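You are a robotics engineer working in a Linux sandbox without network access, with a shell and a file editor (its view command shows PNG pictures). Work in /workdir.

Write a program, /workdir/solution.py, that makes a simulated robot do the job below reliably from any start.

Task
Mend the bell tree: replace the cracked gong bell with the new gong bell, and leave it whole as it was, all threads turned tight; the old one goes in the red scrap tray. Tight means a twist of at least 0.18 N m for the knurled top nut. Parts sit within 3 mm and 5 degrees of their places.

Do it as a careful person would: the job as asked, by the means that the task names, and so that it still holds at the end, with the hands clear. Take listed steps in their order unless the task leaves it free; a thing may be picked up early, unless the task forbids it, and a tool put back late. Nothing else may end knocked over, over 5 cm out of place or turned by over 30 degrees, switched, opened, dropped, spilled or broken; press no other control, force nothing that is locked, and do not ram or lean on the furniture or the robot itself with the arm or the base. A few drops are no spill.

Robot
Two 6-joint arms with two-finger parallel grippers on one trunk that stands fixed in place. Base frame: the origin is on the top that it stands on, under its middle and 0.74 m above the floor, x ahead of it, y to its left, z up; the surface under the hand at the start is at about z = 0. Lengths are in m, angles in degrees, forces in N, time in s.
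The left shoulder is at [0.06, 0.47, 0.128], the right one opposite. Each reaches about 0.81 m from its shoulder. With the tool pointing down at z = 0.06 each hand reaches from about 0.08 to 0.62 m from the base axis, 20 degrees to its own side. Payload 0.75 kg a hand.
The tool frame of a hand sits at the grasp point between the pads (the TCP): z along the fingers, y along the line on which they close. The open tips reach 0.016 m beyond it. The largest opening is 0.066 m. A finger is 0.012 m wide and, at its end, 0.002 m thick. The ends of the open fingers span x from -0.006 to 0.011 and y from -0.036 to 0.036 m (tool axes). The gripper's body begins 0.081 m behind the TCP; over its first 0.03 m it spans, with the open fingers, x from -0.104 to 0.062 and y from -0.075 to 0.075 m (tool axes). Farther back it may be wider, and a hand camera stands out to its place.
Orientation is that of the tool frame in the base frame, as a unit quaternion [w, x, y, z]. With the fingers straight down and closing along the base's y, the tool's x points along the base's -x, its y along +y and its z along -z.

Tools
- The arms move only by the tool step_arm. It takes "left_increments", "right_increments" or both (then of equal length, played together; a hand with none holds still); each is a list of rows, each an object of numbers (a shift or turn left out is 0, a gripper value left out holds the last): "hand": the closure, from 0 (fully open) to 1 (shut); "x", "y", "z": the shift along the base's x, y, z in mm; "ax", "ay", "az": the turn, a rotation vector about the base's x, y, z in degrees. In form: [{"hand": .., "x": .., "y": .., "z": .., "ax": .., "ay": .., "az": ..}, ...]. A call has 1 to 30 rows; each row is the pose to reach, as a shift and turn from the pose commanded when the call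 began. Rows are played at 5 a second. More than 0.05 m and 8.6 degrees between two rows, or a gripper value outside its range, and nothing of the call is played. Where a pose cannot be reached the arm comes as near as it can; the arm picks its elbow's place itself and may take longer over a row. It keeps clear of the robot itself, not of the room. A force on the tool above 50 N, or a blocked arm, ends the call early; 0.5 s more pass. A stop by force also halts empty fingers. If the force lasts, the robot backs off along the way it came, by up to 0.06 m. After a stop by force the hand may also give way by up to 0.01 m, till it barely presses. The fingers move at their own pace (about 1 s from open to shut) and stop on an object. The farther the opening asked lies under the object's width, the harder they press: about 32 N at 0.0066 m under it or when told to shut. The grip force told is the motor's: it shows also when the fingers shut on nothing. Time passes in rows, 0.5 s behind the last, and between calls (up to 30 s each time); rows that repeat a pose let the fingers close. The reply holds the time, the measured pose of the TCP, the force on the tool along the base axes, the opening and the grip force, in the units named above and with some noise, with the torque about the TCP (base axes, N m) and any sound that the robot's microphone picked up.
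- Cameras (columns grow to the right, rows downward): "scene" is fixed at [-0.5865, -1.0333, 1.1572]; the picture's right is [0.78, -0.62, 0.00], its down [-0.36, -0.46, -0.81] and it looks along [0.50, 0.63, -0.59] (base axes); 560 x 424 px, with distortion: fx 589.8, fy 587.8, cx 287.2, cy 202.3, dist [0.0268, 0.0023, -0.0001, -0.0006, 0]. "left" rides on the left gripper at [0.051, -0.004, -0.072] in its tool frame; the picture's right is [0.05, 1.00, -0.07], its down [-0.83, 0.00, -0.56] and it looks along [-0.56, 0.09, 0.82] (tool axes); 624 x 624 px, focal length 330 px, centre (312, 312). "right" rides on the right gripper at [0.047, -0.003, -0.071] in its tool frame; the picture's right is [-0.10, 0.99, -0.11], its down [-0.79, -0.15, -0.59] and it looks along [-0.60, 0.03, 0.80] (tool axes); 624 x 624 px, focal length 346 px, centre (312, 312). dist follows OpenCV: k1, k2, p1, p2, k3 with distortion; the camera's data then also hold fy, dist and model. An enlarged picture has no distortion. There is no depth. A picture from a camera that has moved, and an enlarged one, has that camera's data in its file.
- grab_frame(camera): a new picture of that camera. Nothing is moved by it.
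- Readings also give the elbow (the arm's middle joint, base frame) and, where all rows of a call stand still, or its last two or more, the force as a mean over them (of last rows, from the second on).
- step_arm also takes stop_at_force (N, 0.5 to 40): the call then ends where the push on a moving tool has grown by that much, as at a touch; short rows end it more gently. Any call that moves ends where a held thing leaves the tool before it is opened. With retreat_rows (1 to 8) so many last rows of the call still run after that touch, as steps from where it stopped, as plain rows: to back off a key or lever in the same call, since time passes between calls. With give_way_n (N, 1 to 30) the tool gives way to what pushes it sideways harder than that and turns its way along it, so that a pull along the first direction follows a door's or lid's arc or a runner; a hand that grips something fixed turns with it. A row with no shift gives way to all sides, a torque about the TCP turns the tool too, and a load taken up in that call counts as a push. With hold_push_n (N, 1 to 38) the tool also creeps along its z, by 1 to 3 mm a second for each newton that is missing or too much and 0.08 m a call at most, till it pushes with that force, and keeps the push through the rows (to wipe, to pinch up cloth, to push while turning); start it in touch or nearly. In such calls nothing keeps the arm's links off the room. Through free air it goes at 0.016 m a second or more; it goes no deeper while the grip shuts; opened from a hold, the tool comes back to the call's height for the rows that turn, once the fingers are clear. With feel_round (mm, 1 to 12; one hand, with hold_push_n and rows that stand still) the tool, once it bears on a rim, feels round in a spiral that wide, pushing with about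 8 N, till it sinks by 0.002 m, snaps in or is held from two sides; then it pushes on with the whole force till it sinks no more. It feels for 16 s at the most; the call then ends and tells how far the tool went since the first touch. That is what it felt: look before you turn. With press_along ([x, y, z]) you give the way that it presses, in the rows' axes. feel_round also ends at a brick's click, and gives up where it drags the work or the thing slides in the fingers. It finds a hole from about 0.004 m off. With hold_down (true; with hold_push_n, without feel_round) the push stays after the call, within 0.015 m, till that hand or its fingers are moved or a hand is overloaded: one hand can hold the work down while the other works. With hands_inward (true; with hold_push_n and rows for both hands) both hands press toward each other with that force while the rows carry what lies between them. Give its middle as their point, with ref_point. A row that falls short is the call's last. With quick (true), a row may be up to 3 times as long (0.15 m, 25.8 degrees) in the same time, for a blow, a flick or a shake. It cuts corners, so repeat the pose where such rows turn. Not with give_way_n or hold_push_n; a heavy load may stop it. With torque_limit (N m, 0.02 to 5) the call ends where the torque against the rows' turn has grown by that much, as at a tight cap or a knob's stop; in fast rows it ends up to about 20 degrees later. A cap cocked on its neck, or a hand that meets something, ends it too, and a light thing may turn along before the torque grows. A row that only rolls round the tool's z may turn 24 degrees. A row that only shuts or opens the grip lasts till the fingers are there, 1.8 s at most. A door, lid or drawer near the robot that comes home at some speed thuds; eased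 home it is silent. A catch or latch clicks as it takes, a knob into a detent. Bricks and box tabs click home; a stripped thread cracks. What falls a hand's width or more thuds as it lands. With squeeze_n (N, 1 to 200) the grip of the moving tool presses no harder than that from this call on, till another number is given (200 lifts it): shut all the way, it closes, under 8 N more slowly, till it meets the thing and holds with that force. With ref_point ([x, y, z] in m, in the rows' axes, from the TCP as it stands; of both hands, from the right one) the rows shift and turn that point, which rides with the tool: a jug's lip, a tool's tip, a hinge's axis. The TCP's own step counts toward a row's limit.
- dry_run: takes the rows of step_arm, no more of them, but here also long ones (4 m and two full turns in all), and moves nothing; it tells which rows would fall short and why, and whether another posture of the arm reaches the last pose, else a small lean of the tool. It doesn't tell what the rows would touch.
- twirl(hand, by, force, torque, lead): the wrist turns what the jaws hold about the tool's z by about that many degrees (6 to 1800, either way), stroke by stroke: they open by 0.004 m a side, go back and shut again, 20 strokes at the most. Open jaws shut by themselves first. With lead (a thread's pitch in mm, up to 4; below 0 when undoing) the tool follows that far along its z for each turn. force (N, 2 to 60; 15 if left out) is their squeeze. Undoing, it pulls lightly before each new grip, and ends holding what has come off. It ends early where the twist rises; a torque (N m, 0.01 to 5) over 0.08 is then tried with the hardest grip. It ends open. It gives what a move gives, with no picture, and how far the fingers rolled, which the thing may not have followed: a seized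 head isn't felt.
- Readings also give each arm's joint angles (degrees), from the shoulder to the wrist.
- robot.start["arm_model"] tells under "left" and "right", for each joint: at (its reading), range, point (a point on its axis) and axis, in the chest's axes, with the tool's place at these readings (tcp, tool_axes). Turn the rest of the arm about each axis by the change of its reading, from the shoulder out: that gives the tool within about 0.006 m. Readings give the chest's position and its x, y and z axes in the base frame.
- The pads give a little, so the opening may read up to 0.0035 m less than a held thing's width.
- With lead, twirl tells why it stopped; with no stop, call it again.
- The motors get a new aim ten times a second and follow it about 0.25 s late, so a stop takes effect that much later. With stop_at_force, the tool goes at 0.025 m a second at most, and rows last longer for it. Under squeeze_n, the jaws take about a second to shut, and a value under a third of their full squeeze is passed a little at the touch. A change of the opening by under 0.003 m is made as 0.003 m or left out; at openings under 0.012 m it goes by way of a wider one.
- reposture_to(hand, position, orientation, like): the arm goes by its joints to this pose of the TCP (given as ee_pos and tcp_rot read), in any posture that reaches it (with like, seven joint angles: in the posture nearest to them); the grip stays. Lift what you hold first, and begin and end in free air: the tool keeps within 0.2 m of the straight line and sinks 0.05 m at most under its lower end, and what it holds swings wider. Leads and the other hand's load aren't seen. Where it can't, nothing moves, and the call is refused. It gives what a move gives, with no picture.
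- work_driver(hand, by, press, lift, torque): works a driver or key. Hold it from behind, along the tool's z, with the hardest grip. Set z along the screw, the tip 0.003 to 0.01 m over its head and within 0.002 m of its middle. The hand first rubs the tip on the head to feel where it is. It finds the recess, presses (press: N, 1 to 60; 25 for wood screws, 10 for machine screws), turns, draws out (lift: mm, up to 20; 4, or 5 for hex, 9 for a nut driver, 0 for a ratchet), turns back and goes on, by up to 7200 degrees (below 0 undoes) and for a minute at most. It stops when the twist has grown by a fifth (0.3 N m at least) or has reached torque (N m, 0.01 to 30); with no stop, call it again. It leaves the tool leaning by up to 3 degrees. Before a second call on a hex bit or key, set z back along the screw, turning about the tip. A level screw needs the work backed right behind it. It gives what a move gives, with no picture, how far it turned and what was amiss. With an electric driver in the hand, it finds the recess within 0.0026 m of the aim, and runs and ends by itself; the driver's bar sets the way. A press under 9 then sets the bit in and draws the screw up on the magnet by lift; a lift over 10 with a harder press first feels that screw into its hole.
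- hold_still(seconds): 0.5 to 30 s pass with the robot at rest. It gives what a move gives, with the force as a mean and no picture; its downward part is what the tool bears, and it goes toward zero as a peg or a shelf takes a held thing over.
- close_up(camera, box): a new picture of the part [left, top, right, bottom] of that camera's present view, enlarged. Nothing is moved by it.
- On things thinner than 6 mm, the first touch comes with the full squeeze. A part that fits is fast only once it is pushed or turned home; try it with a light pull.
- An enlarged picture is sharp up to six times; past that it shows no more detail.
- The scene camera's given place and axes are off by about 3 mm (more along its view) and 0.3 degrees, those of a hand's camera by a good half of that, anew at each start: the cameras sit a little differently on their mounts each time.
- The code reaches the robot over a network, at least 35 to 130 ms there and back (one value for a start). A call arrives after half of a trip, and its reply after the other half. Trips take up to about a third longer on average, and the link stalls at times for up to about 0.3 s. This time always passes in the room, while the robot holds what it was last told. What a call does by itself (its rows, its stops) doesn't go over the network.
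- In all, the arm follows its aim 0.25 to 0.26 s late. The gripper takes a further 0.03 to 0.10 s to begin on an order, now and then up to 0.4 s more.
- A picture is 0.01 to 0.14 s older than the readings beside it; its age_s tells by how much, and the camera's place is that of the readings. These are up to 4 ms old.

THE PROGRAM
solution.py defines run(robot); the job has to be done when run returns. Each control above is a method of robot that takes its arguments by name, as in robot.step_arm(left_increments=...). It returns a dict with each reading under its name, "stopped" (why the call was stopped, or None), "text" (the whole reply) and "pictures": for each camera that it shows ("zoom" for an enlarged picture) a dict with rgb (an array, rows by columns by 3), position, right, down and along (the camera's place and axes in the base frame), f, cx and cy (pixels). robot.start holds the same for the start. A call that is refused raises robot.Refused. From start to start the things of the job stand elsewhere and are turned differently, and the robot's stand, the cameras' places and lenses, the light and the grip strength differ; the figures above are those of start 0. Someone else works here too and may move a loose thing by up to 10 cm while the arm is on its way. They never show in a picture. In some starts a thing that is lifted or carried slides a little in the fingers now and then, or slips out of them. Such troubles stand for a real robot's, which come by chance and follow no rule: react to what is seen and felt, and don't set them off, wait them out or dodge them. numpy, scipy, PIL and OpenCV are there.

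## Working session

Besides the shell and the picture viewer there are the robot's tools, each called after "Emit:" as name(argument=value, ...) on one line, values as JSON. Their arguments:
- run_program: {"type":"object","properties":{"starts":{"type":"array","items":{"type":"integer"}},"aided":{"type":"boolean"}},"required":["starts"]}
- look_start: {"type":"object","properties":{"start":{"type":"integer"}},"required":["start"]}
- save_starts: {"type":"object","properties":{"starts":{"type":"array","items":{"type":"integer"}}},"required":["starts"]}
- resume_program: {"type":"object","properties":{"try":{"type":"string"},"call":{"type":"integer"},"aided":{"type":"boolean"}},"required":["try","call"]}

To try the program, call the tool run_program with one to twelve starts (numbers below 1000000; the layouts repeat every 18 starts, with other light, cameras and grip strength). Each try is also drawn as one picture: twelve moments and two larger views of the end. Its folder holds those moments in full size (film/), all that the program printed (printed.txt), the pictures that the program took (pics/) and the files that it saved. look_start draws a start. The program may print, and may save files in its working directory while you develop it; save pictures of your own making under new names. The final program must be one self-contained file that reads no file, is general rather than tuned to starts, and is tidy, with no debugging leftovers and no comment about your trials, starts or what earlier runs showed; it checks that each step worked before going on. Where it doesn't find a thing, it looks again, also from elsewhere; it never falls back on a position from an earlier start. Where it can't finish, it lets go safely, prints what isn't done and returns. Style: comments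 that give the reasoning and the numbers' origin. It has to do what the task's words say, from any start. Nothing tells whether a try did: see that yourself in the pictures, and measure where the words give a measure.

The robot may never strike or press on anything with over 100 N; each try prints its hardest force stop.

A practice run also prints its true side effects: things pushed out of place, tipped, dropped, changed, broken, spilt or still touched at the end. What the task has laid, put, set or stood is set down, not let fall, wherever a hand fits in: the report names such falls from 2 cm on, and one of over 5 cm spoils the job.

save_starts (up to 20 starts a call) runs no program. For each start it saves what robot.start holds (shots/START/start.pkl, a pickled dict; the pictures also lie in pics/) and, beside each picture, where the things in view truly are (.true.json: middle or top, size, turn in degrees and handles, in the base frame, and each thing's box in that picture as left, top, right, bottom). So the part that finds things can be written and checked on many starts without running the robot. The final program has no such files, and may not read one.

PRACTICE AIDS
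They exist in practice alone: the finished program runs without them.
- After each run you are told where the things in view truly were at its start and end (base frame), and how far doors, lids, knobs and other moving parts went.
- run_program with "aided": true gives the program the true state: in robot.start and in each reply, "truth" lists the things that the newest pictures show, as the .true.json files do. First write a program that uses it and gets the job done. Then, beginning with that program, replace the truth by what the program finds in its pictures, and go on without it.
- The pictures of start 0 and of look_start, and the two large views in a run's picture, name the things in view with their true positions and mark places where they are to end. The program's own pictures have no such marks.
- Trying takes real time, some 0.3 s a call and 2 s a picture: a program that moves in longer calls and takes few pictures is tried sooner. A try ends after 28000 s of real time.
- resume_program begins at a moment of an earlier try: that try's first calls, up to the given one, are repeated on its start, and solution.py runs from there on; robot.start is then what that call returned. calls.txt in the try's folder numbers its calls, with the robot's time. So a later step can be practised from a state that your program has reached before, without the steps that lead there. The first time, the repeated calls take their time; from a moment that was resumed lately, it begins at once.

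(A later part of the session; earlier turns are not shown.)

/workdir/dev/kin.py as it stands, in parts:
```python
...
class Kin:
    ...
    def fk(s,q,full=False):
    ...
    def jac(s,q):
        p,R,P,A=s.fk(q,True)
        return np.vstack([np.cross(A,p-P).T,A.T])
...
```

```bash
cd /workdir && cat > dev/lay.py <<'E'
import json,numpy as np,os,pickle
for s in sorted(map(int,os.listdir('shots')),key=lambda s:(s%18,s)):
    T={}
    for c in ['scene','right','left']:
        for o in json.load(open(f'shots/{s}/pics/000_{c}.true.json'))['things']: T.setdefault(o['name'],o)
    t=np.array(T['bell tree foot']['centre'][:2]); n=np.array(T['new gong bell']['centre'][:2]); r=np.array(T.get('red scrap tray',{'top':[0,0,0]})['top'][:2])
    L=np.array([.06,.47]);R=np.array([.06,-.47]); N=np.linalg.norm
    lf=T.get('leaflet',{'centre':[0,0],'yaw':0})
    print(s%18,s,t,'L %.3f R %.3f'%(N(t-L),N(t-R)),'new',n,'tray',r, 'leaf',lf['centre'][:2],lf['yaw'],'D',T['bell tree foot']['size'][0],T['cracked gong bell']['size'][0],T['cracked gong bell']['centre'][2], T['new gong bell']['tilt'], 'cam',json.load(open(f'shots/{s}/pics/000_scene.json'))['position'])
E
python3 dev/lay.py
```

```text
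0 0 [ 0.26  -0.071] L 0.577 R 0.446 new [ 0.273 -0.287] tray [0.247 0.12 ] leaf [0.581, -0.012] -94.0 D 0.124 0.082 0.107 0 cam [-0.5865, -1.0333, 1.1572]
0 18 [ 0.26  -0.071] L 0.577 R 0.446 new [ 0.273 -0.287] tray [0.247 0.12 ] leaf [0.581, -0.012] -94.0 D 0.124 0.082 0.107 0 cam [-0.3006, 0.7685, 0.902]
0 36 [ 0.26  -0.071] L 0.577 R 0.446 new [ 0.273 -0.287] tray [0.247 0.12 ] leaf [0.581, -0.012] -94.0 D 0.124 0.082 0.107 0 cam [-0.2363, -0.4837, 0.7769]
0 5004 [ 0.26  -0.071] L 0.577 R 0.446 new [ 0.273 -0.287] tray [0.247 0.12 ] leaf [0.581, -0.012] -94.0 D 0.124 0.082 0.107 0 cam [-0.9273, -1.474, 1.2302]
1 1 [ 0.294 -0.103] L 0.619 R 0.435 new [ 0.272 -0.318] tray [0.246 0.115] leaf [0.583, -0.148] -87.0 D 0.126 0.083 0.102 0 cam [-0.2995, 0.5668, 0.7787]
1 5005 [ 0.294 -0.103] L 0.619 R 0.435 new [ 0.272 -0.318] tray [0.246 0.115] leaf [0.583, -0.148] -87.0 D 0.126 0.083 0.102 0 cam [-0.3927, 0.7558, 1.0863]
2 2 [0.274 0.007] L 0.510 R 0.523 new [ 0.291 -0.208] tray [0.258 0.199] leaf [0.571, -0.09] -74.0 D 0.127 0.084 0.1 0 cam [-0.0081, -0.0507, 1.0601]
2 20 [0.274 0.007] L 0.510 R 0.523 new [ 0.291 -0.208] tray [0.258 0.199] leaf [0, 0] 0 D 0.127 0.084 0.1 0 cam [-0.4265, 0.3173, 0.6574]
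2 38 [0.274 0.007] L 0.510 R 0.523 new [ 0.291 -0.208] tray [0.258 0.199] leaf [0, 0] 0 D 0.127 0.084 0.1 0 cam [-0.2058, 0.3589, 0.8664]
2 56 [0.274 0.007] L 0.510 R 0.523 new [ 0.291 -0.208] tray [0.258 0.199] leaf [0.571, -0.09] -74.0 D 0.127 0.084 0.1 0 cam [-0.9579, 0.6606, 1.0851]
3 3 [0.322 0.093] L 0.459 R 0.621 new [ 0.271 -0.116] tray [0.288 0.315] leaf [0, 0] 0 D 0.13 0.086 0.106 0 cam [-0.6016, -0.7546, 0.8614]
3 21 [0.322 0.093] L 0.459 R 0.621 new [ 0.271 -0.116] tray [0.288 0.315] leaf [0, 0] 0 D 0.13 0.086 0.106 0 cam [-0.8738, -0.8835, 1.1487]
3 39 [0.322 0.093] L 0.459 R 0.621 new [ 0.271 -0.116] tray [0.288 0.315] leaf [0, 0] 0 D 0.13 0.086 0.106 0 cam [-0.9349, -1.4459, 1.4051]
3 57 [0.322 0.093] L 0.459 R 0.621 new [ 0.271 -0.116] tray [0.288 0.315] leaf [0, 0] 0 D 0.13 0.086 0.106 0 cam [-0.2661, -0.6403, 0.7225]
4 4 [ 0.257 -0.076] L 0.580 R 0.441 new [ 0.277 -0.291] tray [0.277 0.144] leaf [0.563, -0.12] -93.0 D 0.123 0.082 0.107 0 cam [-0.138, 0.6049, 0.8636]
5 5 [ 0.266 -0.062] L 0.570 R 0.457 new [ 0.289 -0.277] tray [0.284 0.151] leaf [0.54, -0.042] -102.0 D 0.12 0.079 0.096 0 cam [-0.1789, -0.3882, 0.8302]
6 6 [ 0.256 -0.055] L 0.560 R 0.459 new [ 0.306 -0.264] tray [0.257 0.164] leaf [0.547, -0.165] -96.0 D 0.125 0.083 0.106 0 cam [0.0021, -0.827, 0.3615]
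7 7 [ 0.246 -0.093] L 0.593 R 0.420 new [ 0.237 -0.308] tray [0.209 0.156] leaf [0.526, -0.124] -76.0 D 0.12 0.08 0.095 0 cam [-0.4042, 0.5578, 0.7073]
8 8 [ 0.224 -0.003] L 0.501 R 0.495 new [ 0.17  -0.212] tray [0.291 0.212] leaf [0.542, -0.014] -106.0 D 0.13 0.086 0.112 0 cam [-0.7456, -0.6152, 0.8431]
8 99998 [ 0.224 -0.003] L 0.501 R 0.495 new [ 0.17  -0.212] tray [0.291 0.212] leaf [0.542, -0.014] -106.0 D 0.13 0.086 0.112 0 cam [-0.3659, 1.1592, 1.172]
9 9 [ 0.288 -0.081] L 0.596 R 0.451 new [ 0.3   -0.296] tray [0.239 0.189] leaf [0.554, -0.076] -81.0 D 0.126 0.083 0.106 0 cam [-0.2569, 0.5559, 0.5559]
10 10 [ 0.236 -0.08 ] L 0.577 R 0.428 new [ 0.215 -0.295] tray [0.304 0.206] leaf [0.573, 0.0] -108.0 D 0.129 0.085 0.108 0 cam [0.0034, 0.9722, 1.0742]
10 1000 [ 0.236 -0.08 ] L 0.577 R 0.428 new [ 0.215 -0.295] tray [0.304 0.206] leaf [0.573, 0.0] -108.0 D 0.129 0.085 0.108 0 cam [0.0894, 0.5651, 0.9788]
11 11 [ 0.289 -0.009] L 0.531 R 0.515 new [ 0.271 -0.223] tray [0.226 0.178] leaf [0.542, -0.067] -73.0 D 0.123 0.081 0.104 0 cam [-0.3937, 0.3471, 0.6935]
11 29 [ 0.289 -0.009] L 0.531 R 0.515 new [ 0.271 -0.223] tray [0.226 0.178] leaf [0.543, -0.067] -73.0 D 0.123 0.081 0.104 0 cam [-0.4853, 0.7323, 0.8555]
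11 47 [ 0.289 -0.009] L 0.531 R 0.515 new [ 0.271 -0.223] tray [0.226 0.178] leaf [0.543, -0.067] -73.0 D 0.123 0.081 0.104 0 cam [-0.4286, 0.4632, 1.1225]
11 1001 [ 0.289 -0.009] L 0.531 R 0.515 new [ 0.271 -0.223] tray [0.226 0.178] leaf [0.542, -0.067] -73.0 D 0.123 0.081 0.104 0 cam [-0.2778, 0.5138, 0.6772]
12 12 [ 0.295 -0.047] L 0.568 R 0.484 new [ 0.243 -0.256] tray [0.321 0.195] leaf [0.578, 0.102] -93.0 D 0.123 0.081 0.098 0 cam [-0.2107, 0.8016, 0.9768]
12 1002 [ 0.295 -0.047] L 0.568 R 0.484 new [ 0.243 -0.256] tray [0.321 0.195] leaf [0.578, 0.102] -93.0 D 0.123 0.081 0.098 0 cam [-0.0025, 0.0288, 1.0317]
13 13 [ 0.272 -0.091] L 0.600 R 0.434 new [ 0.283 -0.307] tray [0.261 0.167] leaf [0.539, -0.129] -87.0 D 0.128 0.085 0.111 0 cam [-0.1634, 0.6465, 0.8254]
13 1003 [ 0.272 -0.091] L 0.600 R 0.434 new [ 0.283 -0.307] tray [0.261 0.167] leaf [0.539, -0.129] -87.0 D 0.128 0.085 0.111 0 cam [-0.2246, -0.516, 0.7899]
14 14 [ 0.249 -0.046] L 0.550 R 0.464 new [ 0.17  -0.247] tray [0.226 0.178] leaf [0.504, -0.008] -91.0 D 0.123 0.081 0.106 0 cam [-0.2812, 0.522, 0.6579]
15 15 [ 0.253 -0.103] L 0.605 R 0.415 new [ 0.289 -0.297] tray [0 0] leaf [0.602, -0.169] -93.0 D 0.121 0.08 0.099 0 cam [-0.1567, 0.6537, 0.8247]
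16 16 [ 0.285 -0.023] L 0.542 R 0.500 new [ 0.272 -0.238] tray [0.319 0.201] leaf [0.576, -0.176] -95.0 D 0.128 0.085 0.104 0 cam [0.015, 0.1599, 1.0631]
16 77776 [ 0.285 -0.023] L 0.542 R 0.500 new [ 0.272 -0.238] tray [0.319 0.201] leaf [0.576, -0.176] -95.0 D 0.128 0.085 0.104 0 cam [-0.4507, -0.6792, 1.5175]
17 17 [ 0.224 -0.044] L 0.540 R 0.456 new [ 0.19  -0.257] tray [0.202 0.225] leaf [0.481, -0.062] -105.0 D 0.124 0.082 0.098 0 cam [-1.3715, -0.9887, 1.2174]
```

```bash
cd /workdir && cat > dev/base.py <<'E'
import numpy as np, cv2, pickle, os, sys, time
from scipy.spatial.transform import Rotation as Rot
np.set_printoptions(precision=4,suppress=True,linewidth=200)
SH={'left':np.array([.06,.47]),'right':np.array([.06,-.47])}
def toolR(az,tilt=0,roll=0):
    return Rot.from_euler('z',az,degrees=True).as_matrix()@Rot.from_euler('y',-tilt,degrees=True).as_matrix()@np.diag([-1.,1,-1])@Rot.from_euler('z',roll,degrees=True).as_matrix()
def azim(side,p):
    d=np.array(p[:2])-SH[side]; return np.degrees(np.arctan2(d[1],d[0]))
def proj(p,X):
    d=np.array(X)-p['position']; z=d@p['along']
    return p['cx']+p['f']*(d@p['right'])/z, p['cy']+p.get('fy',p['f'])*(d@p['down'])/z, z
class Bot:
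    def __init__(s,robot):
        s.r=robot; s.last=dict(robot.start); s.log=[]; s.n=0
    def call(s,name,**k):
        o=getattr(s.r,name)(**k); s.n+=1
        if 'clock' in o: s.last=o
        s.log.append((s.n,name,k,{a:b for a,b in o.items() if a!='pictures'}))
        return o
    def pose(s,h):
        w,x,y,z=s.last[h+'_tcp_rot']
        return np.array(s.last[h+'_ee_pos']),Rot.from_quat([x,y,z,w]).as_matrix()
    def rows(s,h,rows,**k):
        return s.call('step_arm',**{h+'_increments':rows},**k)
    def shift(s,h,d=(0,0,0),rv=(0,0,0),v=0.03,w=7,hold=0,hand=None,**k):
        d=np.array(d,float); rv=np.array(rv,float)
        n=int(max(1,np.ceil(np.linalg.norm(d)/v),np.ceil(np.linalg.norm(rv)/w)))
        parts=int(np.ceil((n+hold)/30)); n=int(np.ceil(n/parts))
        for j in range(parts):
            rows=[]
            for i in range(1,min(30,n+hold)+1):
                t=min(1,i/n)/parts
                r=dict(zip(['x','y','z','ax','ay','az'],map(float,np.r_[d*1000*t,rv*t])))
                if hand is not None: r['hand']=hand
                rows.append(r)
            o=s.rows(h,rows,**k)
            if o['stopped']: print('STOPPED',o['stopped']); break
        return o
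    def goto(s,h,p,R=None,**k):
        p0,R0=s.pose(h)
        rv=np.zeros(3) if R is None else Rot.from_matrix(R@R0.T).as_rotvec(degrees=True)
        return s.shift(h,np.array(p)-p0,rv,**k)
    def frame(s,c):
        o=s.call('grab_frame',camera=c); s.truth={t['name']:t for t in o.get('truth',[]) if 'centre' in t}
        return o['pictures'][c]
    def zoom(s,c,u,v,h):
        W,H=(560,424) if c=='scene' else (624,624)
        o=s.call('close_up',camera=c,box=[max(0,int(u-h)),max(0,int(v-h)),min(W,int(u+h)),min(H,int(v+h))]); s.truth={t['name']:t for t in o.get('truth',[]) if 'centre' in t}
        return o['pictures']['zoom']
    def save(s): pickle.dump(s.log,open('log.pkl','wb'))
    def show(s,h,tag=''):
        l=s.last
        print(s.n,tag,'t',l['clock'],'p',l[h+'_ee_pos'],'F',l.get(h+'_mean force',l[h+'_ft_force']),'T',l[h+'_wrist_torque'],'w',l[h+'_gripper_width'],l[h+'_grip_force'],'q',l[h+'_joint angles'],l['stopped'] or '')
E
cat > dev/e1.py <<'E'
def run(robot):
    print(os.getcwd(), os.path.exists('/workdir/dev/base.py'))
    b=Bot(robot); T={o['name']:o for o in robot.start['truth'] if 'centre' in o}
    t=np.array(T['knurled top nut']['centre'])
    b.goto('left',[0.25,0.3,0.3],toolR(-40))
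    h='right'; az=azim(h,t)
    b.goto(h,t+[0,0,0.07],toolR(az),hold=3); b.show(h)
    for ax in range(3):
        p0,_=b.pose(h); c=0; out=[]
        for st in [1]*6+[-1]*12+[1]*6:
            d=np.zeros(3); d[ax]=st*0.001; c+=st
            b.shift(h,d,hold=2)
            print(ax,c,np.round((b.pose(h)[0]-p0)*1000,1),b.last[h+'_mean force'],b.last[h+'_wrist_torque'],b.last[h+'_tcp_rot'])
    for i in range(3):
        b.call('hold_still',seconds=2); b.show(h)
    b.save()
E
cat dev/base.py dev/e1.py > solution.py
```

```text
(no output)
```

Emit:
run_program(starts=[6], aided=true)

```text
start 6: the program ran to its end; ended at 104 s after 77 calls; force stops 0; side effects: none; picture: runs/004_start6/film.png
truly, at the start (base frame, m): bell tree foot middle [0.256, -0.055, 0.092], turned -81.0 degrees; largest gong bell middle [0.256, -0.055, 0.052], turned -81.0 degrees; large gong bell middle [0.256, -0.055, 0.079], turned -81.0 degrees; new gong bell middle [0.306, -0.264, 0.02], turned -81.0 degrees; small gong bell middle [0.256, -0.055, 0.133], turned -81.0 degrees; smallest gong bell middle [0.256, -0.055, 0.16], turned -81.0 degrees; knurled top nut middle [0.256, -0.055, 0.196], turned -81.0 degrees; cracked gong bell middle [0.256, -0.055, 0.106], turned -81.0 degrees; red scrap tray top [0.257, 0.164, 0.003], turned -94.0 degrees; red scrap tray middle [0.257, 0.164, 0.005], turned -94.0 degrees; spares tray middle [0.287, -0.298, 0.005], turned -79.0 degrees; leaflet middle [0.547, -0.165, 0.13], turned -96.0 degrees
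truly, at the end (base frame, m): bell tree foot middle [0.256, -0.055, 0.092], turned -81.0 degrees; largest gong bell middle [0.256, -0.055, 0.052], turned -81.0 degrees; large gong bell middle [0.256, -0.055, 0.079], turned -81.0 degrees; new gong bell middle [0.306, -0.264, 0.02], turned -81.0 degrees; small gong bell middle [0.256, -0.055, 0.133], turned -81.0 degrees; smallest gong bell middle [0.256, -0.055, 0.16], turned -81.0 degrees; knurled top nut middle [0.256, -0.055, 0.196], turned -81.0 degrees; cracked gong bell middle [0.256, -0.055, 0.106], turned -81.0 degrees; red scrap tray top [0.257, 0.164, 0.003], turned -94.0 degrees; red scrap tray middle [0.257, 0.164, 0.005], turned -94.0 degrees; leaflet middle [0.547, -0.165, 0.13], turned -96.0 degrees; spares tray middle [0.287, -0.298, 0.005], turned -79.0 degrees
6, -6.84] [0.2, -0.15, -0.01] [-0.007, -0.535, 0.845, 0.005]
2 3 [0.1 0.1 4.1] [-5.39, -10.93, -6.94] [0.18, -0.11, 0.01] [-0.007, -0.535, 0.845, 0.005]
2 4 [0.1 0.  5.5] [-5.0, -11.15, -7.25] [0.19, -0.19, 0.0] [-0.007, -0.535, 0.845, 0.005]
2 5 [0.1 0.3 6.8] [-5.12, -10.86, -7.38] [0.21, -0.15, 0.02] [-0.007, -0.535, 0.845, 0.005]
2 6 [0.1 0.3 6.8] [-3.67, -7.41, -5.29] [0.17, -0.15, 0.04] [-0.007, -0.535, 0.845, 0.005]
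2 5 [0.1 0.3 6.8] [-3.28, -7.69, -4.83] [0.17, -0.16, 0.0] [-0.007, -0.535, 0.845, 0.005]
2 4 [0.1 0.3 6.6] [-4.5, -9.98, -5.94] [0.11, -0.07, -0.01] [-0.007, -0.535, 0.845, 0.005]
2 3 [0.1 0.3 6.6] [-1.95, -4.67, -1.52] [-0.17, 0.02, 0.0] [-0.007, -0.535, 0.845, 0.005]
2 2 [0.5 0.9 5.6] [1.36, 3.08, 3.77] [-0.26, 0.08, -0.02] [-0.006, -0.535, 0.845, 0.006]
2 1 [0.5 1.1 2.8] [3.03, 6.0, 5.2] [-0.27, 0.05, 0.01] [-0.008, -0.535, 0.845, 0.004]
2 0 [0.6 1.3 2.8] [1.8, 3.82, 4.09] [-0.23, 0.04, 0.0] [-0.007, -0.535, 0.845, 0.005]
2 -1 [ 0.8  1.6 -0.3] [3.3, 6.88, 5.14] [-0.23, 0.08, 0.02] [-0.009, -0.534, 0.845, 0.004]
2 -2 [ 0.9  1.6 -1. ] [3.44, 6.63, 5.3] [-0.24, 0.06, -0.02] [-0.009, -0.534, 0.845, 0.004]
2 -3 [ 0.8  1.9 -2.9] [3.73, 7.04, 5.17] [-0.26, 0.05, 0.0] [-0.009, -0.534, 0.845, 0.004]
2 -4 [ 1.1  2.  -4.4] [3.78, 7.53, 5.46] [-0.25, 0.07, 0.0] [-0.01, -0.534, 0.845, 0.003]
2 -5 [ 1.   2.4 -7. ] [4.07, 8.12, 5.31] [-0.26, 0.02, -0.01] [-0.01, -0.534, 0.845, 0.003]
2 -6 [ 1.2  2.4 -9.1] [4.92, 9.74, 5.58] [-0.26, 0.09, 0.01] [-0.012, -0.534, 0.845, 0.002]
2 -5 [ 1.2  2.4 -9. ] [-0.06, 0.17, -1.45] [0.11, -0.12, 0.02] [-0.012, -0.534, 0.845, 0.002]
2 -4 [ 1.   2.  -8.7] [-2.29, -5.46, -5.43] [0.21, -0.13, 0.0] [-0.012, -0.534, 0.845, 0.001]
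2 -3 [ 0.9  1.5 -7.6] [-2.72, -5.3, -5.4] [0.21, -0.19, 0.0] [-0.012, -0.534, 0.845, 0.001]
2 -2 [ 0.5  1.  -6.5] [-2.47, -5.0, -5.6] [0.21, -0.16, 0.02] [-0.013, -0.534, 0.845, 0.001]
2 -1 [ 0.7  1.5 -3.5] [-3.27, -6.77, -5.81] [0.21, -0.17, 0.03] [-0.011, -0.534, 0.845, 0.003]
2 0 [ 0.5  1.4 -1.1] [-3.45, -7.99, -6.2] [0.21, -0.12, -0.01] [-0.009, -0.534, 0.845, 0.003]
75  t 98.3 p [0.2564, -0.0562, 0.2632] F [-3.76, -8.31, -6.32] T [0.22, -0.11, 0.01] w 0.0659 0.0 q [64.2, 23.0, 0.0, 51.1, 1.0, 106.6, -0.2] 
76  t 101.0 p [0.2564, -0.0562, 0.2632] F [-4.01, -8.18, -6.25] T [0.25, -0.15, -0.03] w 0.0659 0.1 q [64.2, 23.0, 0.0, 51.1, 1.0, 106.6, -0.2] 
77  t 103.7 p [0.2564, -0.0562, 0.2633] F [-3.81, -8.32, -6.54] T [0.2, -0.16, -0.05] w 0.0659 0.0 q [64.2, 23.0, 0.0, 51.1, 1.0, 106.6, -0.2]
```

```bash
cd /workdir && head -53 runs/004_start6/printed.txt; ls runs runs/004_start6
```

```text
/workdir/runs/004_start6 True
2  t 5.5 p [0.2561, -0.0585, 0.2657] F [-4.31, -9.24, -4.52] T [-0.26, 0.06, -0.03] w 0.0659 0.0 q [64.1, 22.6, 0.0, 51.3, 1.0, 106.9, 0.1] 
0 1 [0.1 0.1 0.2] [-4.78, -10.17, -5.6] [-0.13, 0.02, -0.02] [-0.009, -0.533, 0.846, 0.004]
0 2 [ 0.3  0.9 -0.3] [-5.23, -10.06, -5.9] [-0.14, 0.03, -0.05] [-0.009, -0.534, 0.845, 0.004]
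0 3 [ 1.2  1.2 -0.1] [-5.17, -9.95, -5.35] [-0.02, -0.06, -0.03] [-0.009, -0.534, 0.845, 0.004]
0 4 [1.2 1.2 0. ] [-4.42, -8.9, -4.89] [-0.04, -0.06, -0.03] [-0.009, -0.534, 0.845, 0.004]
0 5 [2.2 2.  0.2] [-5.32, -10.86, -6.7] [0.14, -0.14, -0.03] [-0.007, -0.534, 0.845, 0.005]
0 6 [3.3 2.3 0.3] [-5.99, -10.96, -7.27] [0.18, -0.15, -0.04] [-0.007, -0.534, 0.845, 0.005]
0 5 [3.3 2.3 0.2] [-1.73, -3.02, -1.25] [-0.07, -0.07, -0.01] [-0.007, -0.534, 0.845, 0.005]
0 4 [3.3 2.3 0.2] [-1.06, -1.8, 0.0] [-0.09, -0.08, -0.01] [-0.007, -0.534, 0.845, 0.005]
0 3 [ 3.1  1.8 -0.1] [1.81, 4.75, 4.45] [-0.26, 0.05, 0.0] [-0.007, -0.534, 0.845, 0.005]
0 2 [ 3.1  1.8 -0.1] [3.18, 5.85, 4.75] [-0.18, 0.03, -0.01] [-0.007, -0.534, 0.845, 0.005]
0 1 [ 2.1  2.6 -0.5] [3.29, 5.83, 5.27] [-0.2, 0.04, 0.02] [-0.008, -0.534, 0.845, 0.004]
0 0 [ 2.   2.6 -0.5] [1.85, 3.08, 2.06] [0.0, -0.02, -0.02] [-0.008, -0.534, 0.845, 0.004]
0 -1 [ 0.7  3.1 -0.9] [3.27, 6.87, 5.47] [-0.24, 0.07, 0.01] [-0.009, -0.534, 0.845, 0.004]
0 -2 [-0.5  3.1 -2.5] [4.37, 8.79, 5.74] [-0.25, 0.06, -0.03] [-0.01, -0.534, 0.845, 0.003]
0 -3 [-0.6  3.  -2.7] [4.91, 9.12, 6.1] [-0.22, 0.05, -0.04] [-0.011, -0.534, 0.845, 0.002]
0 -4 [-1.4  3.4 -3.4] [5.0, 9.7, 5.88] [-0.26, 0.05, -0.04] [-0.012, -0.534, 0.845, 0.002]
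0 -5 [-2.9  4.  -3.5] [5.05, 9.8, 5.8] [-0.2, 0.04, -0.01] [-0.012, -0.534, 0.846, 0.002]
0 -6 [-3.8  3.7 -5.4] [6.09, 11.56, 6.34] [-0.23, 0.05, 0.01] [-0.014, -0.534, 0.845, 0.0]
0 -5 [-3.8  3.8 -5.4] [3.56, 7.51, 3.3] [-0.17, 0.04, 0.0] [-0.014, -0.534, 0.845, 0.0]
0 -4 [-3.8  3.8 -5.4] [2.84, 7.14, 2.22] [-0.12, -0.01, 0.02] [-0.014, -0.534, 0.845, 0.0]
0 -3 [-3.6  3.7 -5.4] [2.67, 6.29, 2.33] [-0.14, 0.03, -0.04] [-0.014, -0.534, 0.845, 0.0]
0 -2 [-3.5  3.7 -5.3] [-1.15, -1.4, -3.25] [0.0, -0.09, 0.0] [-0.014, -0.534, 0.845, 0.0]
0 -1 [-2.2  3.1 -5.4] [-1.92, -3.04, -4.11] [0.03, -0.1, -0.03] [-0.014, -0.534, 0.845, 0.0]
0 0 [-1.2  2.7 -5.5] [-1.98, -3.07, -4.33] [0.05, -0.1, -0.05] [-0.013, -0.534, 0.845, 0.001]
1 1 [0.5 0.4 1.6] [-2.7, -6.21, -5.84] [0.17, -0.12, -0.02] [-0.011, -0.534, 0.845, 0.002]
1 2 [0.5 0.9 3.2] [-3.74, -7.81, -6.01] [0.22, -0.15, -0.05] [-0.009, -0.534, 0.845, 0.003]
1 3 [0.8 1.1 5.5] [-4.62, -10.43, -6.89] [0.18, -0.17, -0.04] [-0.007, -0.534, 0.845, 0.005]
1 4 [0.9 1.3 5.8] [-5.09, -11.29, -7.04] [0.19, -0.18, -0.01] [-0.007, -0.534, 0.845, 0.005]
1 5 [1.3 2.5 6.3] [-5.49, -11.17, -7.22] [0.16, -0.19, 0.0] [-0.007, -0.534, 0.845, 0.005]
1 6 [1.6 3.9 5.3] [-5.06, -11.68, -6.76] [0.23, -0.17, -0.01] [-0.007, -0.534, 0.845, 0.005]
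1 5 [1.6 3.9 5.3] [-3.42, -7.18, -4.46] [0.11, -0.12, 0.03] [-0.007, -0.534, 0.845, 0.005]
1 4 [1.6 3.8 5.3] [0.58, 1.59, 1.46] [-0.01, -0.07, -0.02] [-0.007, -0.534, 0.845, 0.005]
1 3 [1.3 3.4 4.2] [3.59, 6.45, 4.98] [-0.22, 0.08, 0.01] [-0.009, -0.534, 0.845, 0.004]
1 2 [1.  3.  2.5] [4.17, 8.55, 5.47] [-0.18, 0.03, 0.01] [-0.01, -0.534, 0.845, 0.003]
1 1 [0.9 2.4 0.6] [4.69, 10.94, 6.12] [-0.25, 0.02, 0.0] [-0.013, -0.534, 0.845, 0.001]
1 0 [ 1.   2.7 -1.4] [5.95, 12.82, 6.43] [-0.23, 0.08, -0.04] [-0.015, -0.534, 0.845, 0.0]
1 -1 [ 0.9  1.5 -2.9] [6.61, 13.8, 6.57] [-0.25, 0.06, -0.01] [-0.015, -0.534, 0.845, 0.0]
1 -2 [ 0.8  0.7 -3.2] [6.66, 14.05, 7.01] [-0.27, 0.08, -0.06] [-0.015, -0.534, 0.845, 0.0]
1 -3 [ 0.7  0.3 -3.1] [6.42, 14.0, 6.64] [-0.24, 0.03, 0.01] [-0.015, -0.534, 0.845, 0.0]
1 -4 [ 0.8 -0.8 -3. ] [6.62, 14.21, 6.6] [-0.25, 0.07, -0.06] [-0.016, -0.534, 0.845, -0.001]
1 -5 [ 0.5 -1.6 -3. ] [6.4, 13.6, 6.59] [-0.25, 0.0, -0.05] [-0.016, -0.534, 0.845, -0.001]
1 -6 [ 0.3 -3.4 -2.9] [6.09, 13.17, 6.01] [-0.18, 0.03, -0.01] [-0.016, -0.535, 0.845, -0.001]
1 -5 [ 0.5 -3.4 -2.9] [2.25, 5.47, 0.6] [-0.03, 0.0, -0.04] [-0.016, -0.534, 0.845, -0.001]
1 -4 [ 0.5 -3.4 -2.9] [-0.66, -1.91, -4.36] [0.05, -0.1, -0.02] [-0.016, -0.534, 0.845, -0.001]
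1 -3 [ 0.6 -2.5 -1. ] [-2.67, -4.17, -5.63] [0.18, -0.17, 0.02] [-0.013, -0.534, 0.845, 0.001]
1 -2 [ 0.9 -2.2  0.6] [-2.88, -6.33, -6.16] [0.18, -0.16, -0.02] [-0.012, -0.534, 0.845, 0.002]
1 -1 [ 1.  -2.1  2.3] [-3.68, -7.79, -6.23] [0.22, -0.12, -0.02] [-0.01, -0.534, 0.845, 0.003]
1 0 [ 1.  -1.8  4.1] [-4.98, -9.74, -6.64] [0.19, -0.15, -0.02] [-0.008, -0.534, 0.845, 0.004]
2 1 [0.1 0.2 2.3] [-4.21, -8.73, -5.76] [0.15, -0.08, 0.03] [-0.006, -0.535, 0.845, 0.005]
2 2 [ 0.1 -0.1  3. ] [-4.73, -10.36, -6.84] [0.2, -0.15, -0.01] [-0.007, -0.535, 0.845, 0.005]
2 3 [0.1 0.1 4.1] [-5.39, -10.93, -6.94] [0.18, -0.11, 0.01] [-0.007, -0.535, 0.845, 0.005]
runs:
002_start6
004_start6

runs/004_start6:
calls.txt
film
film.png
log.pkl
pics
printed.txt
solution.py
```

```bash
cd /workdir && cat > dev/e2.py <<'E'
import sys; sys.path.insert(0,'/workdir/dev')
from base import *
from kin import Kin
def run(robot):
    b=Bot(robot); T={o['name']:o for o in robot.start['truth'] if 'centre' in o}
    t=np.array(T['knurled top nut']['centre'])
    b.goto('left',[0.25,0.3,0.3],toolR(-40))
    h='right'; az=azim(h,t); k=Kin(robot.start,h)
    b.goto(h,t+[0,0,0.07],toolR(az),hold=3); b.show(h)
    def Q(): return np.radians(b.last[h+'_joint angles'])[k.idx]
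    def qfine():
        q=Q(); q0=q.copy(); p,R=b.pose(h); e=np.array(b.last[h+'_elbow'])
        for i in range(2):
            p1,R1,P,A=k.fk(q,True); J=k.jac(q)
            Je=np.cross(A,P[2]-P).T; Je[:,2:]=0
            M=np.vstack([J[:3]/1e-4,J[3:]/2e-3,Je/1e-4,np.eye(6)/1.7e-3])
            r=np.r_[(p-p1)/1e-4,Rot.from_matrix(R@R1.T).as_rotvec()/2e-3,(e-P[2])/1e-4,(q0-q)/1.7e-3]
            q=q+np.linalg.lstsq(M,r,rcond=None)[0]
        return q,np.abs(r).max()
    rec=[]
    qc=Q(); qs=qfine()[0]; qc0=qc.copy()
    step=np.radians([0.06,0.06,0.06,0.2,0.2,0.3])
    for st in [-1]*10+[1]*20+[-1]*20+[1]*10+[8,0,-8,0,-8,8,16,-16,-16,16,3,3,3,3,-3,-3,-3,-3]:
        p0,R0=k.fk(qc); qc=qc+st*step; p1,R1=k.fk(qc)
        b.shift(h,p1-p0,Rot.from_matrix(R1@R0.T).as_rotvec(degrees=True),hold=2)
        q,res=qfine()
        tau=k.jac(q).T@np.r_[b.last[h+'_mean force'],b.last[h+'_wrist_torque']]
        rec.append(np.r_[np.degrees(qc-qc0),np.degrees(q-qs),tau,res])
    np.save('rec.npy',rec)
    b.save()
E
cp dev/e2.py solution.py
```

```text
(no output)
```

Emit:
run_program(starts=[6,0], aided=true)

```text
start 6: the program ran to its end; ended at 103 s after 80 calls; force stops 0; side effects: none; picture: runs/005_start6/film.png
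truly, at the start (base frame, m): bell tree foot middle [0.256, -0.055, 0.092], turned -81.0 degrees; largest gong bell middle [0.256, -0.055, 0.052], turned -81.0 degrees; large gong bell middle [0.256, -0.055, 0.079], turned -81.0 degrees; new gong bell middle [0.306, -0.264, 0.02], turned -81.0 degrees; small gong bell middle [0.256, -0.055, 0.133], turned -81.0 degrees; smallest gong bell middle [0.256, -0.055, 0.16], turned -81.0 degrees; knurled top nut middle [0.256, -0.055, 0.196], turned -81.0 degrees; cracked gong bell middle [0.256, -0.055, 0.106], turned -81.0 degrees; red scrap tray top [0.257, 0.164, 0.003], turned -94.0 degrees; red scrap tray middle [0.257, 0.164, 0.005], turned -94.0 degrees; spares tray middle [0.287, -0.298, 0.005], turned -79.0 degrees; leaflet middle [0.547, -0.165, 0.13], turned -96.0 degrees
truly, at the end (base frame, m): bell tree foot middle [0.256, -0.055, 0.092], turned -81.0 degrees; largest gong bell middle [0.256, -0.055, 0.052], turned -81.0 degrees; large gong bell middle [0.256, -0.055, 0.079], turned -81.0 degrees; new gong bell middle [0.306, -0.264, 0.02], turned -81.0 degrees; small gong bell middle [0.256, -0.055, 0.133], turned -81.0 degrees; smallest gong bell middle [0.256, -0.055, 0.16], turned -81.0 degrees; knurled top nut middle [0.256, -0.055, 0.196], turned -81.0 degrees; cracked gong bell middle [0.256, -0.055, 0.106], turned -81.0 degrees; red scrap tray top [0.257, 0.164, 0.003], turned -94.0 degrees; red scrap tray middle [0.257, 0.164, 0.005], turned -94.0 degrees; leaflet middle [0.547, -0.165, 0.13], turned -96.0 degrees; spares tray middle [0.287, -0.298, 0.005], turned -79.0 degrees
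2  t 5.5 p [0.2559, -0.0584, 0.2658] F [-4.08, -8.84, -4.58] T [-0.27, 0.02, -0.02] w 0.0659 0.1 q [64.1, 22.6, 0.0, 51.3, 1.0, 106.9, 0.1]

start 0: the program ran to its end; ended at 95 s after 80 calls; force stops 0; side effects: none; picture: runs/005_start0/film.png
truly, at the start (base frame, m): bell tree foot middle [0.26, -0.071, 0.094], turned -91.0 degrees; largest gong bell middle [0.26, -0.071, 0.054], turned -91.0 degrees; large gong bell middle [0.26, -0.071, 0.081], turned -91.0 degrees; new gong bell middle [0.273, -0.287, 0.023], turned -91.0 degrees; small gong bell middle [0.26, -0.071, 0.134], turned -91.0 degrees; smallest gong bell middle [0.26, -0.071, 0.161], turned -91.0 degrees; knurled top nut middle [0.26, -0.071, 0.197], turned -91.0 degrees; cracked gong bell middle [0.26, -0.071, 0.107], turned -91.0 degrees; red scrap tray top [0.247, 0.12, 0.006], turned -108.0 degrees; spares tray middle [0.239, -0.302, 0.008], turned -98.0 degrees; leaflet middle [0.581, -0.012, 0.132], turned -94.0 degrees
truly, at the end (base frame, m): bell tree foot middle [0.26, -0.071, 0.094], turned -91.0 degrees; largest gong bell middle [0.26, -0.071, 0.054], turned -91.0 degrees; large gong bell middle [0.26, -0.071, 0.081], turned -91.0 degrees; new gong bell middle [0.273, -0.287, 0.023], turned -91.0 degrees; small gong bell middle [0.26, -0.071, 0.134], turned -91.0 degrees; smallest gong bell middle [0.26, -0.071, 0.161], turned -91.0 degrees; knurled top nut middle [0.26, -0.071, 0.197], turned -91.0 degrees; cracked gong bell middle [0.26, -0.071, 0.107], turned -91.0 degrees; red scrap tray top [0.247, 0.12, 0.006], turned -108.0 degrees; red scrap tray middle [0.247, 0.12, 0.008], turned -108.0 degrees; spares tray middle [0.239, -0.302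, 0.008], turned -98.0 degrees; leaflet middle [0.581, -0.012, 0.132], turned -94.0 degrees
2  t 4.9 p [0.2604, -0.0736, 0.2647] F [-4.09, -8.29, -5.08] T [0.2, -0.02, -0.04] w 0.066 0.0 q [62.9, 19.3, 0.0, 56.6, 0.7, 104.7, 0.1]
```

```bash
cd /workdir && python3 -c "import matplotlib" ; cat > dev/plot.py <<'E'
import numpy as np, cv2
COL=[(255,0,0),(0,140,0),(0,0,255),(200,0,200),(0,160,160),(120,120,0)]
def panel(series,title='',W=330,H=240):
    im=np.full((H,W,3),255,np.uint8)
    X=np.concatenate([s[0] for s in series]);Y=np.concatenate([s[1] for s in series])
    x0,x1,y0,y1=X.min(),X.max()+1e-9,Y.min(),Y.max()+1e-9
    f=lambda x,y:np.c_[10+(np.array(x)-x0)/(x1-x0)*(W-20),H-18-(np.array(y)-y0)/(y1-y0)*(H-36)].astype(np.int32)
    if y0<0<y1: cv2.polylines(im,[f([x0,x1],[0,0])],False,(200,200,200))
    for i,(x,y) in enumerate(series):
        P=f(x,y); cv2.polylines(im,[P],False,COL[i%6],1,cv2.LINE_AA)
        for p in P: cv2.circle(im,tuple(map(int,p)),1,COL[i%6],-1)
    cv2.putText(im,f'{title} y {y0:.2f}..{y1:.2f}',(3,12),0,0.4,(0,0,0)); cv2.putText(im,f'x {x0:.2f}..{x1:.2f}',(3,H-4),0,0.4,(0,0,0)); cv2.rectangle(im,(0,0),(W-1,H-1),(0,0,0))
    return im
def grid(ps,cols,out):
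    while len(ps)%cols: ps.append(np.zeros_like(ps[0]))
    cv2.imwrite(out,np.vstack([np.hstack(ps[i:i+cols]) for i in range(0,len(ps),cols)]))
E
cd dev; python3 -c "
from plot import *
R=[np.load(f'../runs/005_start{s}/rec.npy') for s in (6,0)]
print(R[0][:,-1].max())
ps=[]
for j in range(6):
    ps.append(panel([(np.arange(len(r)),r[:,j]-r[:,6+j]) for r in R],f'j{j} cmd-q'))
    ps.append(panel([(r[:,j]-r[:,6+j],r[:,12+j]) for r in R],f'j{j} tau vs cmd-q'))
grid(ps,4,'/tmp/p.png')
"
```

```text
8.520005818692944Traceback (most recent call last):
  File "<string>", line 1, in <module>
    import matplotlib
ModuleNotFoundError: No module named 'matplotlib'
```

View /tmp/p.png

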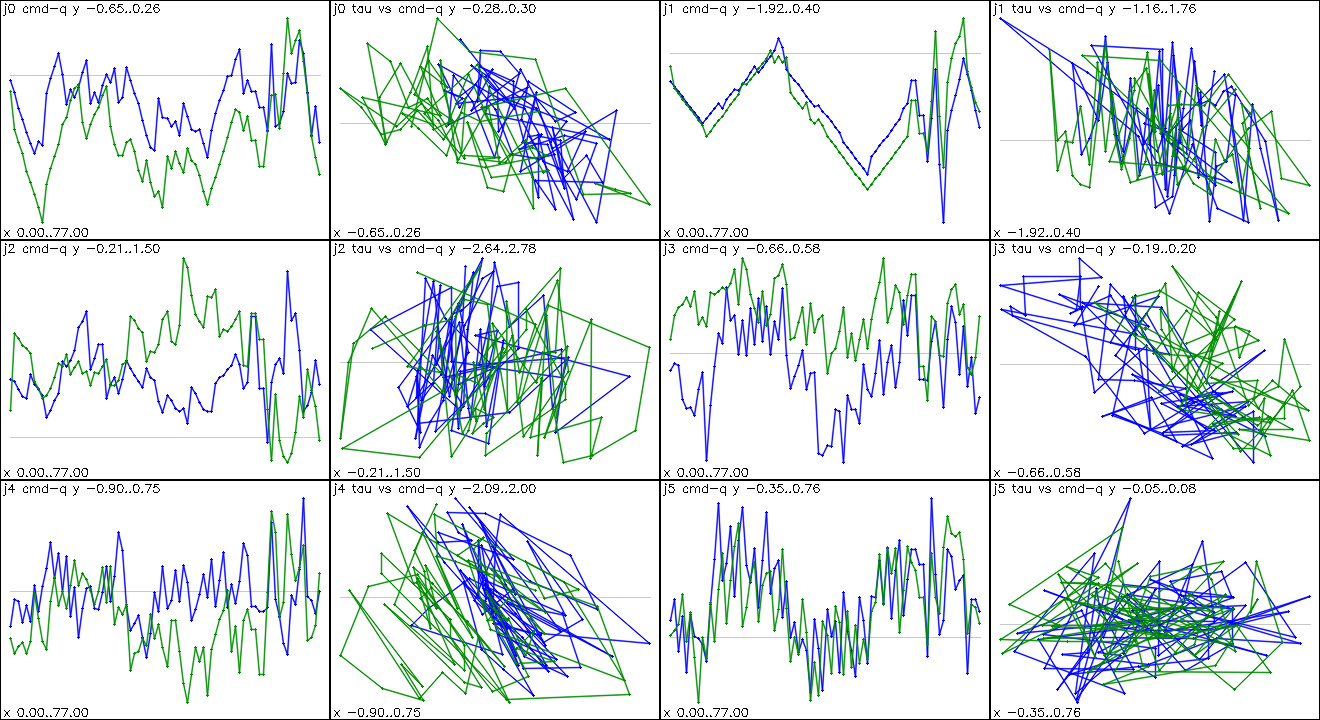

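```bash
cd /workdir/dev; python3 -c "
import numpy as np,pickle
np.set_printoptions(precision=2,suppress=True,linewidth=200)
r=np.load('../runs/005_start6/rec.npy')
L=pickle.load(open('../runs/005_start6/log.pkl','rb'))[2:]
c=np.zeros(6);p0=np.array([0.2559, -0.0584, 0.2658])
for i,(a,l) in enumerate(zip(r,L)):
    row=l[2]['right_increments'][-1]; c+=[row[k] for k in ['x','y','z','ax','ay','az']]
    if i<32 or i>58: print(i,l[3]['clock'],a[[0,3]],a[6:12],'c',c[:3],'err',(np.array(l[3]['right_ee_pos'])-p0)*1000-c[:3],l[3]['right_mean force'])
"
```

```text
0 6.7 [-0.06 -0.2 ] [-0.04  0.26 -0.55 -0.09  0.08 -0.39] c [1.32 0.11 0.76] err [-0.22  0.89 -0.06] [-3.82, -8.55, -4.71]
1 8.0 [-0.12 -0.4 ] [-0.05  0.26 -0.59 -0.34 -0.33 -0.81] c [2.65 0.22 1.53] err [-0.05  1.78 -0.63] [-1.64, -3.82, -1.28]
2 9.2 [-0.18 -0.6 ] [-0.04  0.25 -0.58 -0.52 -0.51 -0.82] c [3.98 0.32 2.3 ] err [-0.68  1.98 -1.4 ] [1.71, 2.86, 2.73]
3 10.4 [-0.24 -0.8 ] [-0.04  0.25 -0.58 -0.52 -0.54 -1.31] c [5.3  0.42 3.08] err [-1.9   1.98 -2.18] [-1.09, -1.66, -0.9]
4 11.7 [-0.3 -1. ] [-0.05  0.25 -0.63 -0.67 -0.88 -1.31] c [6.63 0.52 3.87] err [-2.23  2.78 -2.77] [0.4, 1.23, 0.58]
5 12.9 [-0.36 -1.2 ] [-0.06  0.26 -0.89 -0.87 -0.96 -1.93] c [7.96 0.6  4.67] err [-2.46  3.1  -2.27] [-3.81, -7.63, -5.78]
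6 14.2 [-0.42 -1.4 ] [-0.08  0.26 -0.86 -1.02 -1.44 -2.11] c [9.29 0.69 5.48] err [-2.49  4.21 -3.18] [2.85, 6.37, 4.17]
7 15.4 [-0.48 -1.6 ] [-0.19  0.26 -0.88 -1.38 -1.44 -2.39] c [10.62  0.77  6.29] err [-1.82  3.13 -3.89] [-1.69, -2.98, -2.99]
8 16.6 [-0.54 -1.8 ] [-0.23  0.26 -0.89 -1.68 -1.84 -2.66] c [11.95  0.84  7.12] err [-1.25  3.76 -4.62] [0.5, 1.19, 0.36]
9 17.9 [-0.6 -2. ] [-0.52  0.14 -0.76 -1.35 -2.18 -2.87] c [13.28  0.91  7.94] err [-1.38  3.89 -5.14] [2.48, 5.26, 2.7]
10 19.1 [-0.54 -1.8 ] [-0.53  0.14 -0.76 -1.48 -2.19 -2.88] c [11.95  0.84  7.12] err [ 0.45  3.76 -4.32] [0.88, 1.0, -0.38]
11 20.4 [-0.48 -1.6 ] [-0.52  0.15 -0.79 -1.52 -1.7  -2.82] c [10.62  0.77  6.29] err [ 1.08  2.33 -3.49] [-2.6, -6.29, -5.62]
12 21.6 [-0.42 -1.4 ] [-0.52  0.15 -0.79 -1.52 -1.7  -2.82] c [9.29 0.69 5.48] err [ 2.41  2.41 -2.68] [1.04, 1.76, 0.77]
13 22.9 [-0.36 -1.2 ] [-0.37  0.27 -0.99 -1.26 -1.2  -2.11] c [7.96 0.6  4.67] err [ 1.44  2.3  -1.77] [0.15, 0.18, 0.02]
14 24.1 [-0.3 -1. ] [-0.17  0.22 -0.89 -1.4  -1.28 -1.9 ] c [6.63 0.52 3.87] err [ 1.87  2.88 -1.17] [1.07, 1.77, 0.48]
15 25.4 [-0.24 -0.8 ] [-0.18  0.23 -0.88 -1.   -0.59 -1.8 ] c [5.3  0.42 3.08] err [ 1.    1.38 -0.48] [-4.31, -9.08, -6.0]
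16 26.6 [-0.18 -0.6 ] [-0.09  0.23 -0.91 -0.83 -0.63 -1.12] c [3.98 0.32 2.3 ] err [1.12 2.28 0.4 ] [-1.8, -3.89, -2.0]
17 27.8 [-0.12 -0.4 ] [-0.07  0.3  -1.04 -0.39 -0.03 -1.12] c [2.65 0.22 1.53] err [0.25 1.58 1.27] [-2.79, -6.15, -3.63]
18 29.1 [-0.06 -0.2 ] [-0.07  0.29 -1.03 -0.4  -0.06 -1.  ] c [1.32 0.11 0.76] err [1.68 1.69 2.04] [1.56, 2.51, 3.96]
19 30.3 [0. 0.] [-0.07  0.3  -1.05  0.01 -0.02 -0.39] c [0. 0. 0.] err [1.7 2.4 2.9] [-0.97, -2.1, -0.5]
20 31.6 [0.06 0.2 ] [ 0.18  0.28 -0.5  -0.07  0.16  0.  ] c [-1.32 -0.12 -0.75] err [0.72 1.62 1.05] [-0.14, -0.89, 0.17]
21 32.8 [0.12 0.4 ] [ 0.2   0.27 -0.54  0.35  0.54  0.12] c [-2.65 -0.24 -1.5 ] err [0.15 1.24 2.1 ] [-3.82, -7.59, -4.49]
22 34.1 [0.18 0.6 ] [ 0.3   0.4  -0.6   0.27  0.75  0.74] c [-3.97 -0.37 -2.23] err [0.87 1.27 2.13] [-3.63, -8.06, -4.72]
23 35.3 [0.24 0.8 ] [ 0.28  0.4  -0.54  0.73  0.81  0.78] c [-5.29 -0.5  -2.96] err [0.79 1.7  2.56] [-0.97, -2.41, -1.12]
24 36.5 [0.3 1. ] [ 0.29  0.4  -0.02  0.72  0.8   0.82] c [-6.61 -0.63 -3.68] err [1.61 0.93 0.78] [2.85, 5.19, 4.7]
25 37.8 [0.36 1.2 ] [ 0.39  0.39 -0.08  1.21  1.29  1.56] c [-7.93 -0.77 -4.39] err [0.03 0.67 1.99] [-2.72, -6.01, -3.67]
26 39.0 [0.42 1.4 ] [ 0.39  0.39 -0.08  1.21  1.29  1.73] c [-9.24 -0.92 -5.1 ] err [1.34 0.82 2.7 ] [-0.24, -1.71, -0.23]
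27 40.3 [0.48 1.6 ] [0.6  0.31 0.12 1.52 1.13 1.98] c [-10.56  -1.07  -5.79] err [0.26 2.07 2.99] [0.39, 0.93, 2.69]
28 41.5 [0.54 1.8 ] [0.64 0.47 0.06 1.4  1.47 2.59] c [-11.87  -1.22  -6.48] err [1.37 1.52 2.78] [-2.45, -4.75, -2.0]
29 42.9 [0.6 2. ] [ 0.56  0.79 -0.04  2.01  2.12  2.7 ] c [-13.18  -1.38  -7.16] err [0.78 1.08 1.66] [-4.27, -9.29, -5.37]
30 44.2 [0.54 1.8 ] [ 0.56  0.79 -0.04  2.01  2.12  2.7 ] c [-11.87  -1.22  -6.48] err [-0.53  0.92  0.98] [-3.63, -8.22, -4.25]
31 45.4 [0.48 1.6 ] [ 0.56  0.78 -0.04  1.74  1.86  2.32] c [-10.56  -1.07  -5.79] err [-0.64  1.17  0.19] [-2.69, -5.7, -2.77]
59 80.2 [ 0. -0.] [ 0.02  0.57 -0.46 -0.11 -0.29 -0.31] c [0. 0. 0.] err [ 1.6  2.9 -2.3] [1.24, 1.21, 0.16]
60 81.5 [0.48 1.6 ] [ 0.55  0.79 -0.53  1.25  1.72  1.92] c [-10.56  -1.07  -5.79] err [1.56 1.87 2.49] [-0.98, -2.38, -0.73]
61 82.7 [0.48 1.6 ] [ 0.55  0.79 -0.53  1.25  1.72  1.92] c [-10.56  -1.07  -5.79] err [1.56 1.87 2.49] [0.29, -0.43, 1.01]
62 84.0 [ 0. -0.] [ 0.14  0.71 -0.41  0.16  0.16 -0.39] c [ 0. -0. -0.] err [-0.7  2.5 -3.6] [-0.1, 0.11, -0.06]
63 85.2 [ 0. -0.] [ 0.14  0.71 -0.41  0.16  0.16 -0.39] c [ 0. -0. -0.] err [-0.7  2.5 -3.6] [-2.69, -5.2, -4.57]
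64 86.5 [-0.48 -1.6 ] [-0.24  0.76 -0.44 -1.43 -1.47 -2.3 ] c [10.62  0.77  6.29] err [ -1.12   3.33 -10.19] [-0.11, 0.42, -2.29]
65 87.7 [ 0. -0.] [-0.14  0.75 -0.46 -0.07 -0.55 -0.76] c [ 0. -0. -0.] err [ 3.2  3.6 -3.7] [2.22, 4.51, 1.78]
66 89.0 [0.96 3.2 ] [1.19 1.14 0.35 3.01 3.27 4.46] c [-21.02  -2.42 -11.09] err [-0.48  1.82  1.39] [-0.76, -1.62, 0.27]
67 90.2 [ 0. -0.] [ 0.21  1.27 -0.66  0.02  0.21 -0.02] c [ 0. -0. -0.] err [-0.1  4.  -6.8] [-0.52, -0.62, -1.85]
68 91.5 [-0.96 -3.2 ] [-0.8   0.96 -1.5  -2.87 -2.77 -4.89] c [21.26  1.21 13.09] err [ -0.16   4.99 -12.99] [0.88, 2.15, -2.57]
69 92.7 [ 0. -0.] [-0.01  0.88 -1.39 -0.08  0.52 -0.48] c [ 0. -0. -0.] err [ 1.7  2.6 -0.1] [0.61, 1.41, -0.24]
70 94.0 [0.18 0.6 ] [ 0.21  0.83 -0.8   0.32  0.63  0.46] c [-3.97 -0.37 -2.23] err [ 2.17  2.77 -0.37] [2.63, 5.5, 4.22]
71 95.2 [0.36 1.2 ] [ 0.39  0.84 -0.68  1.01  1.31  1.54] c [-7.93 -0.77 -4.39] err [1.53 2.47 1.29] [-0.22, -0.7, -0.43]
72 96.4 [0.54 1.8 ] [ 0.38  0.83 -0.19  1.93  1.63  2.39] c [-11.87  -1.22  -6.48] err [1.87 2.22 1.18] [1.41, 3.38, 3.19]
73 97.7 [0.72 2.4 ] [0.62 0.78 0.5  2.24 1.65 3.26] c [-15.8   -1.71  -8.5 ] err [2.5  2.41 0.3 ] [2.23, 3.72, 3.61]
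74 98.9 [0.54 1.8 ] [0.61 0.78 0.28 2.   1.84 2.9 ] c [-11.87  -1.22  -6.48] err [-0.73  1.42 -0.62] [-3.27, -7.17, -4.06]
75 100.2 [0.36 1.2 ] [ 0.62  0.78 -0.01  1.23  1.28  1.6 ] c [-7.93 -0.77 -4.39] err [-1.37  2.27 -1.51] [-1.75, -3.1, -1.79]
76 101.4 [0.18 0.6 ] [ 0.32  0.83 -0.47  0.96  0.78  0.7 ] c [-3.97 -0.37 -2.23] err [-1.13  2.97 -1.97] [0.64, 1.41, 0.73]
77 102.6 [ 0. -0.] [ 0.3   0.84 -0.44  0.27  0.   -0.14] c [ 0. -0. -0.] err [-1.7  4.  -4.5] [1.31, 3.89, 1.07]
```

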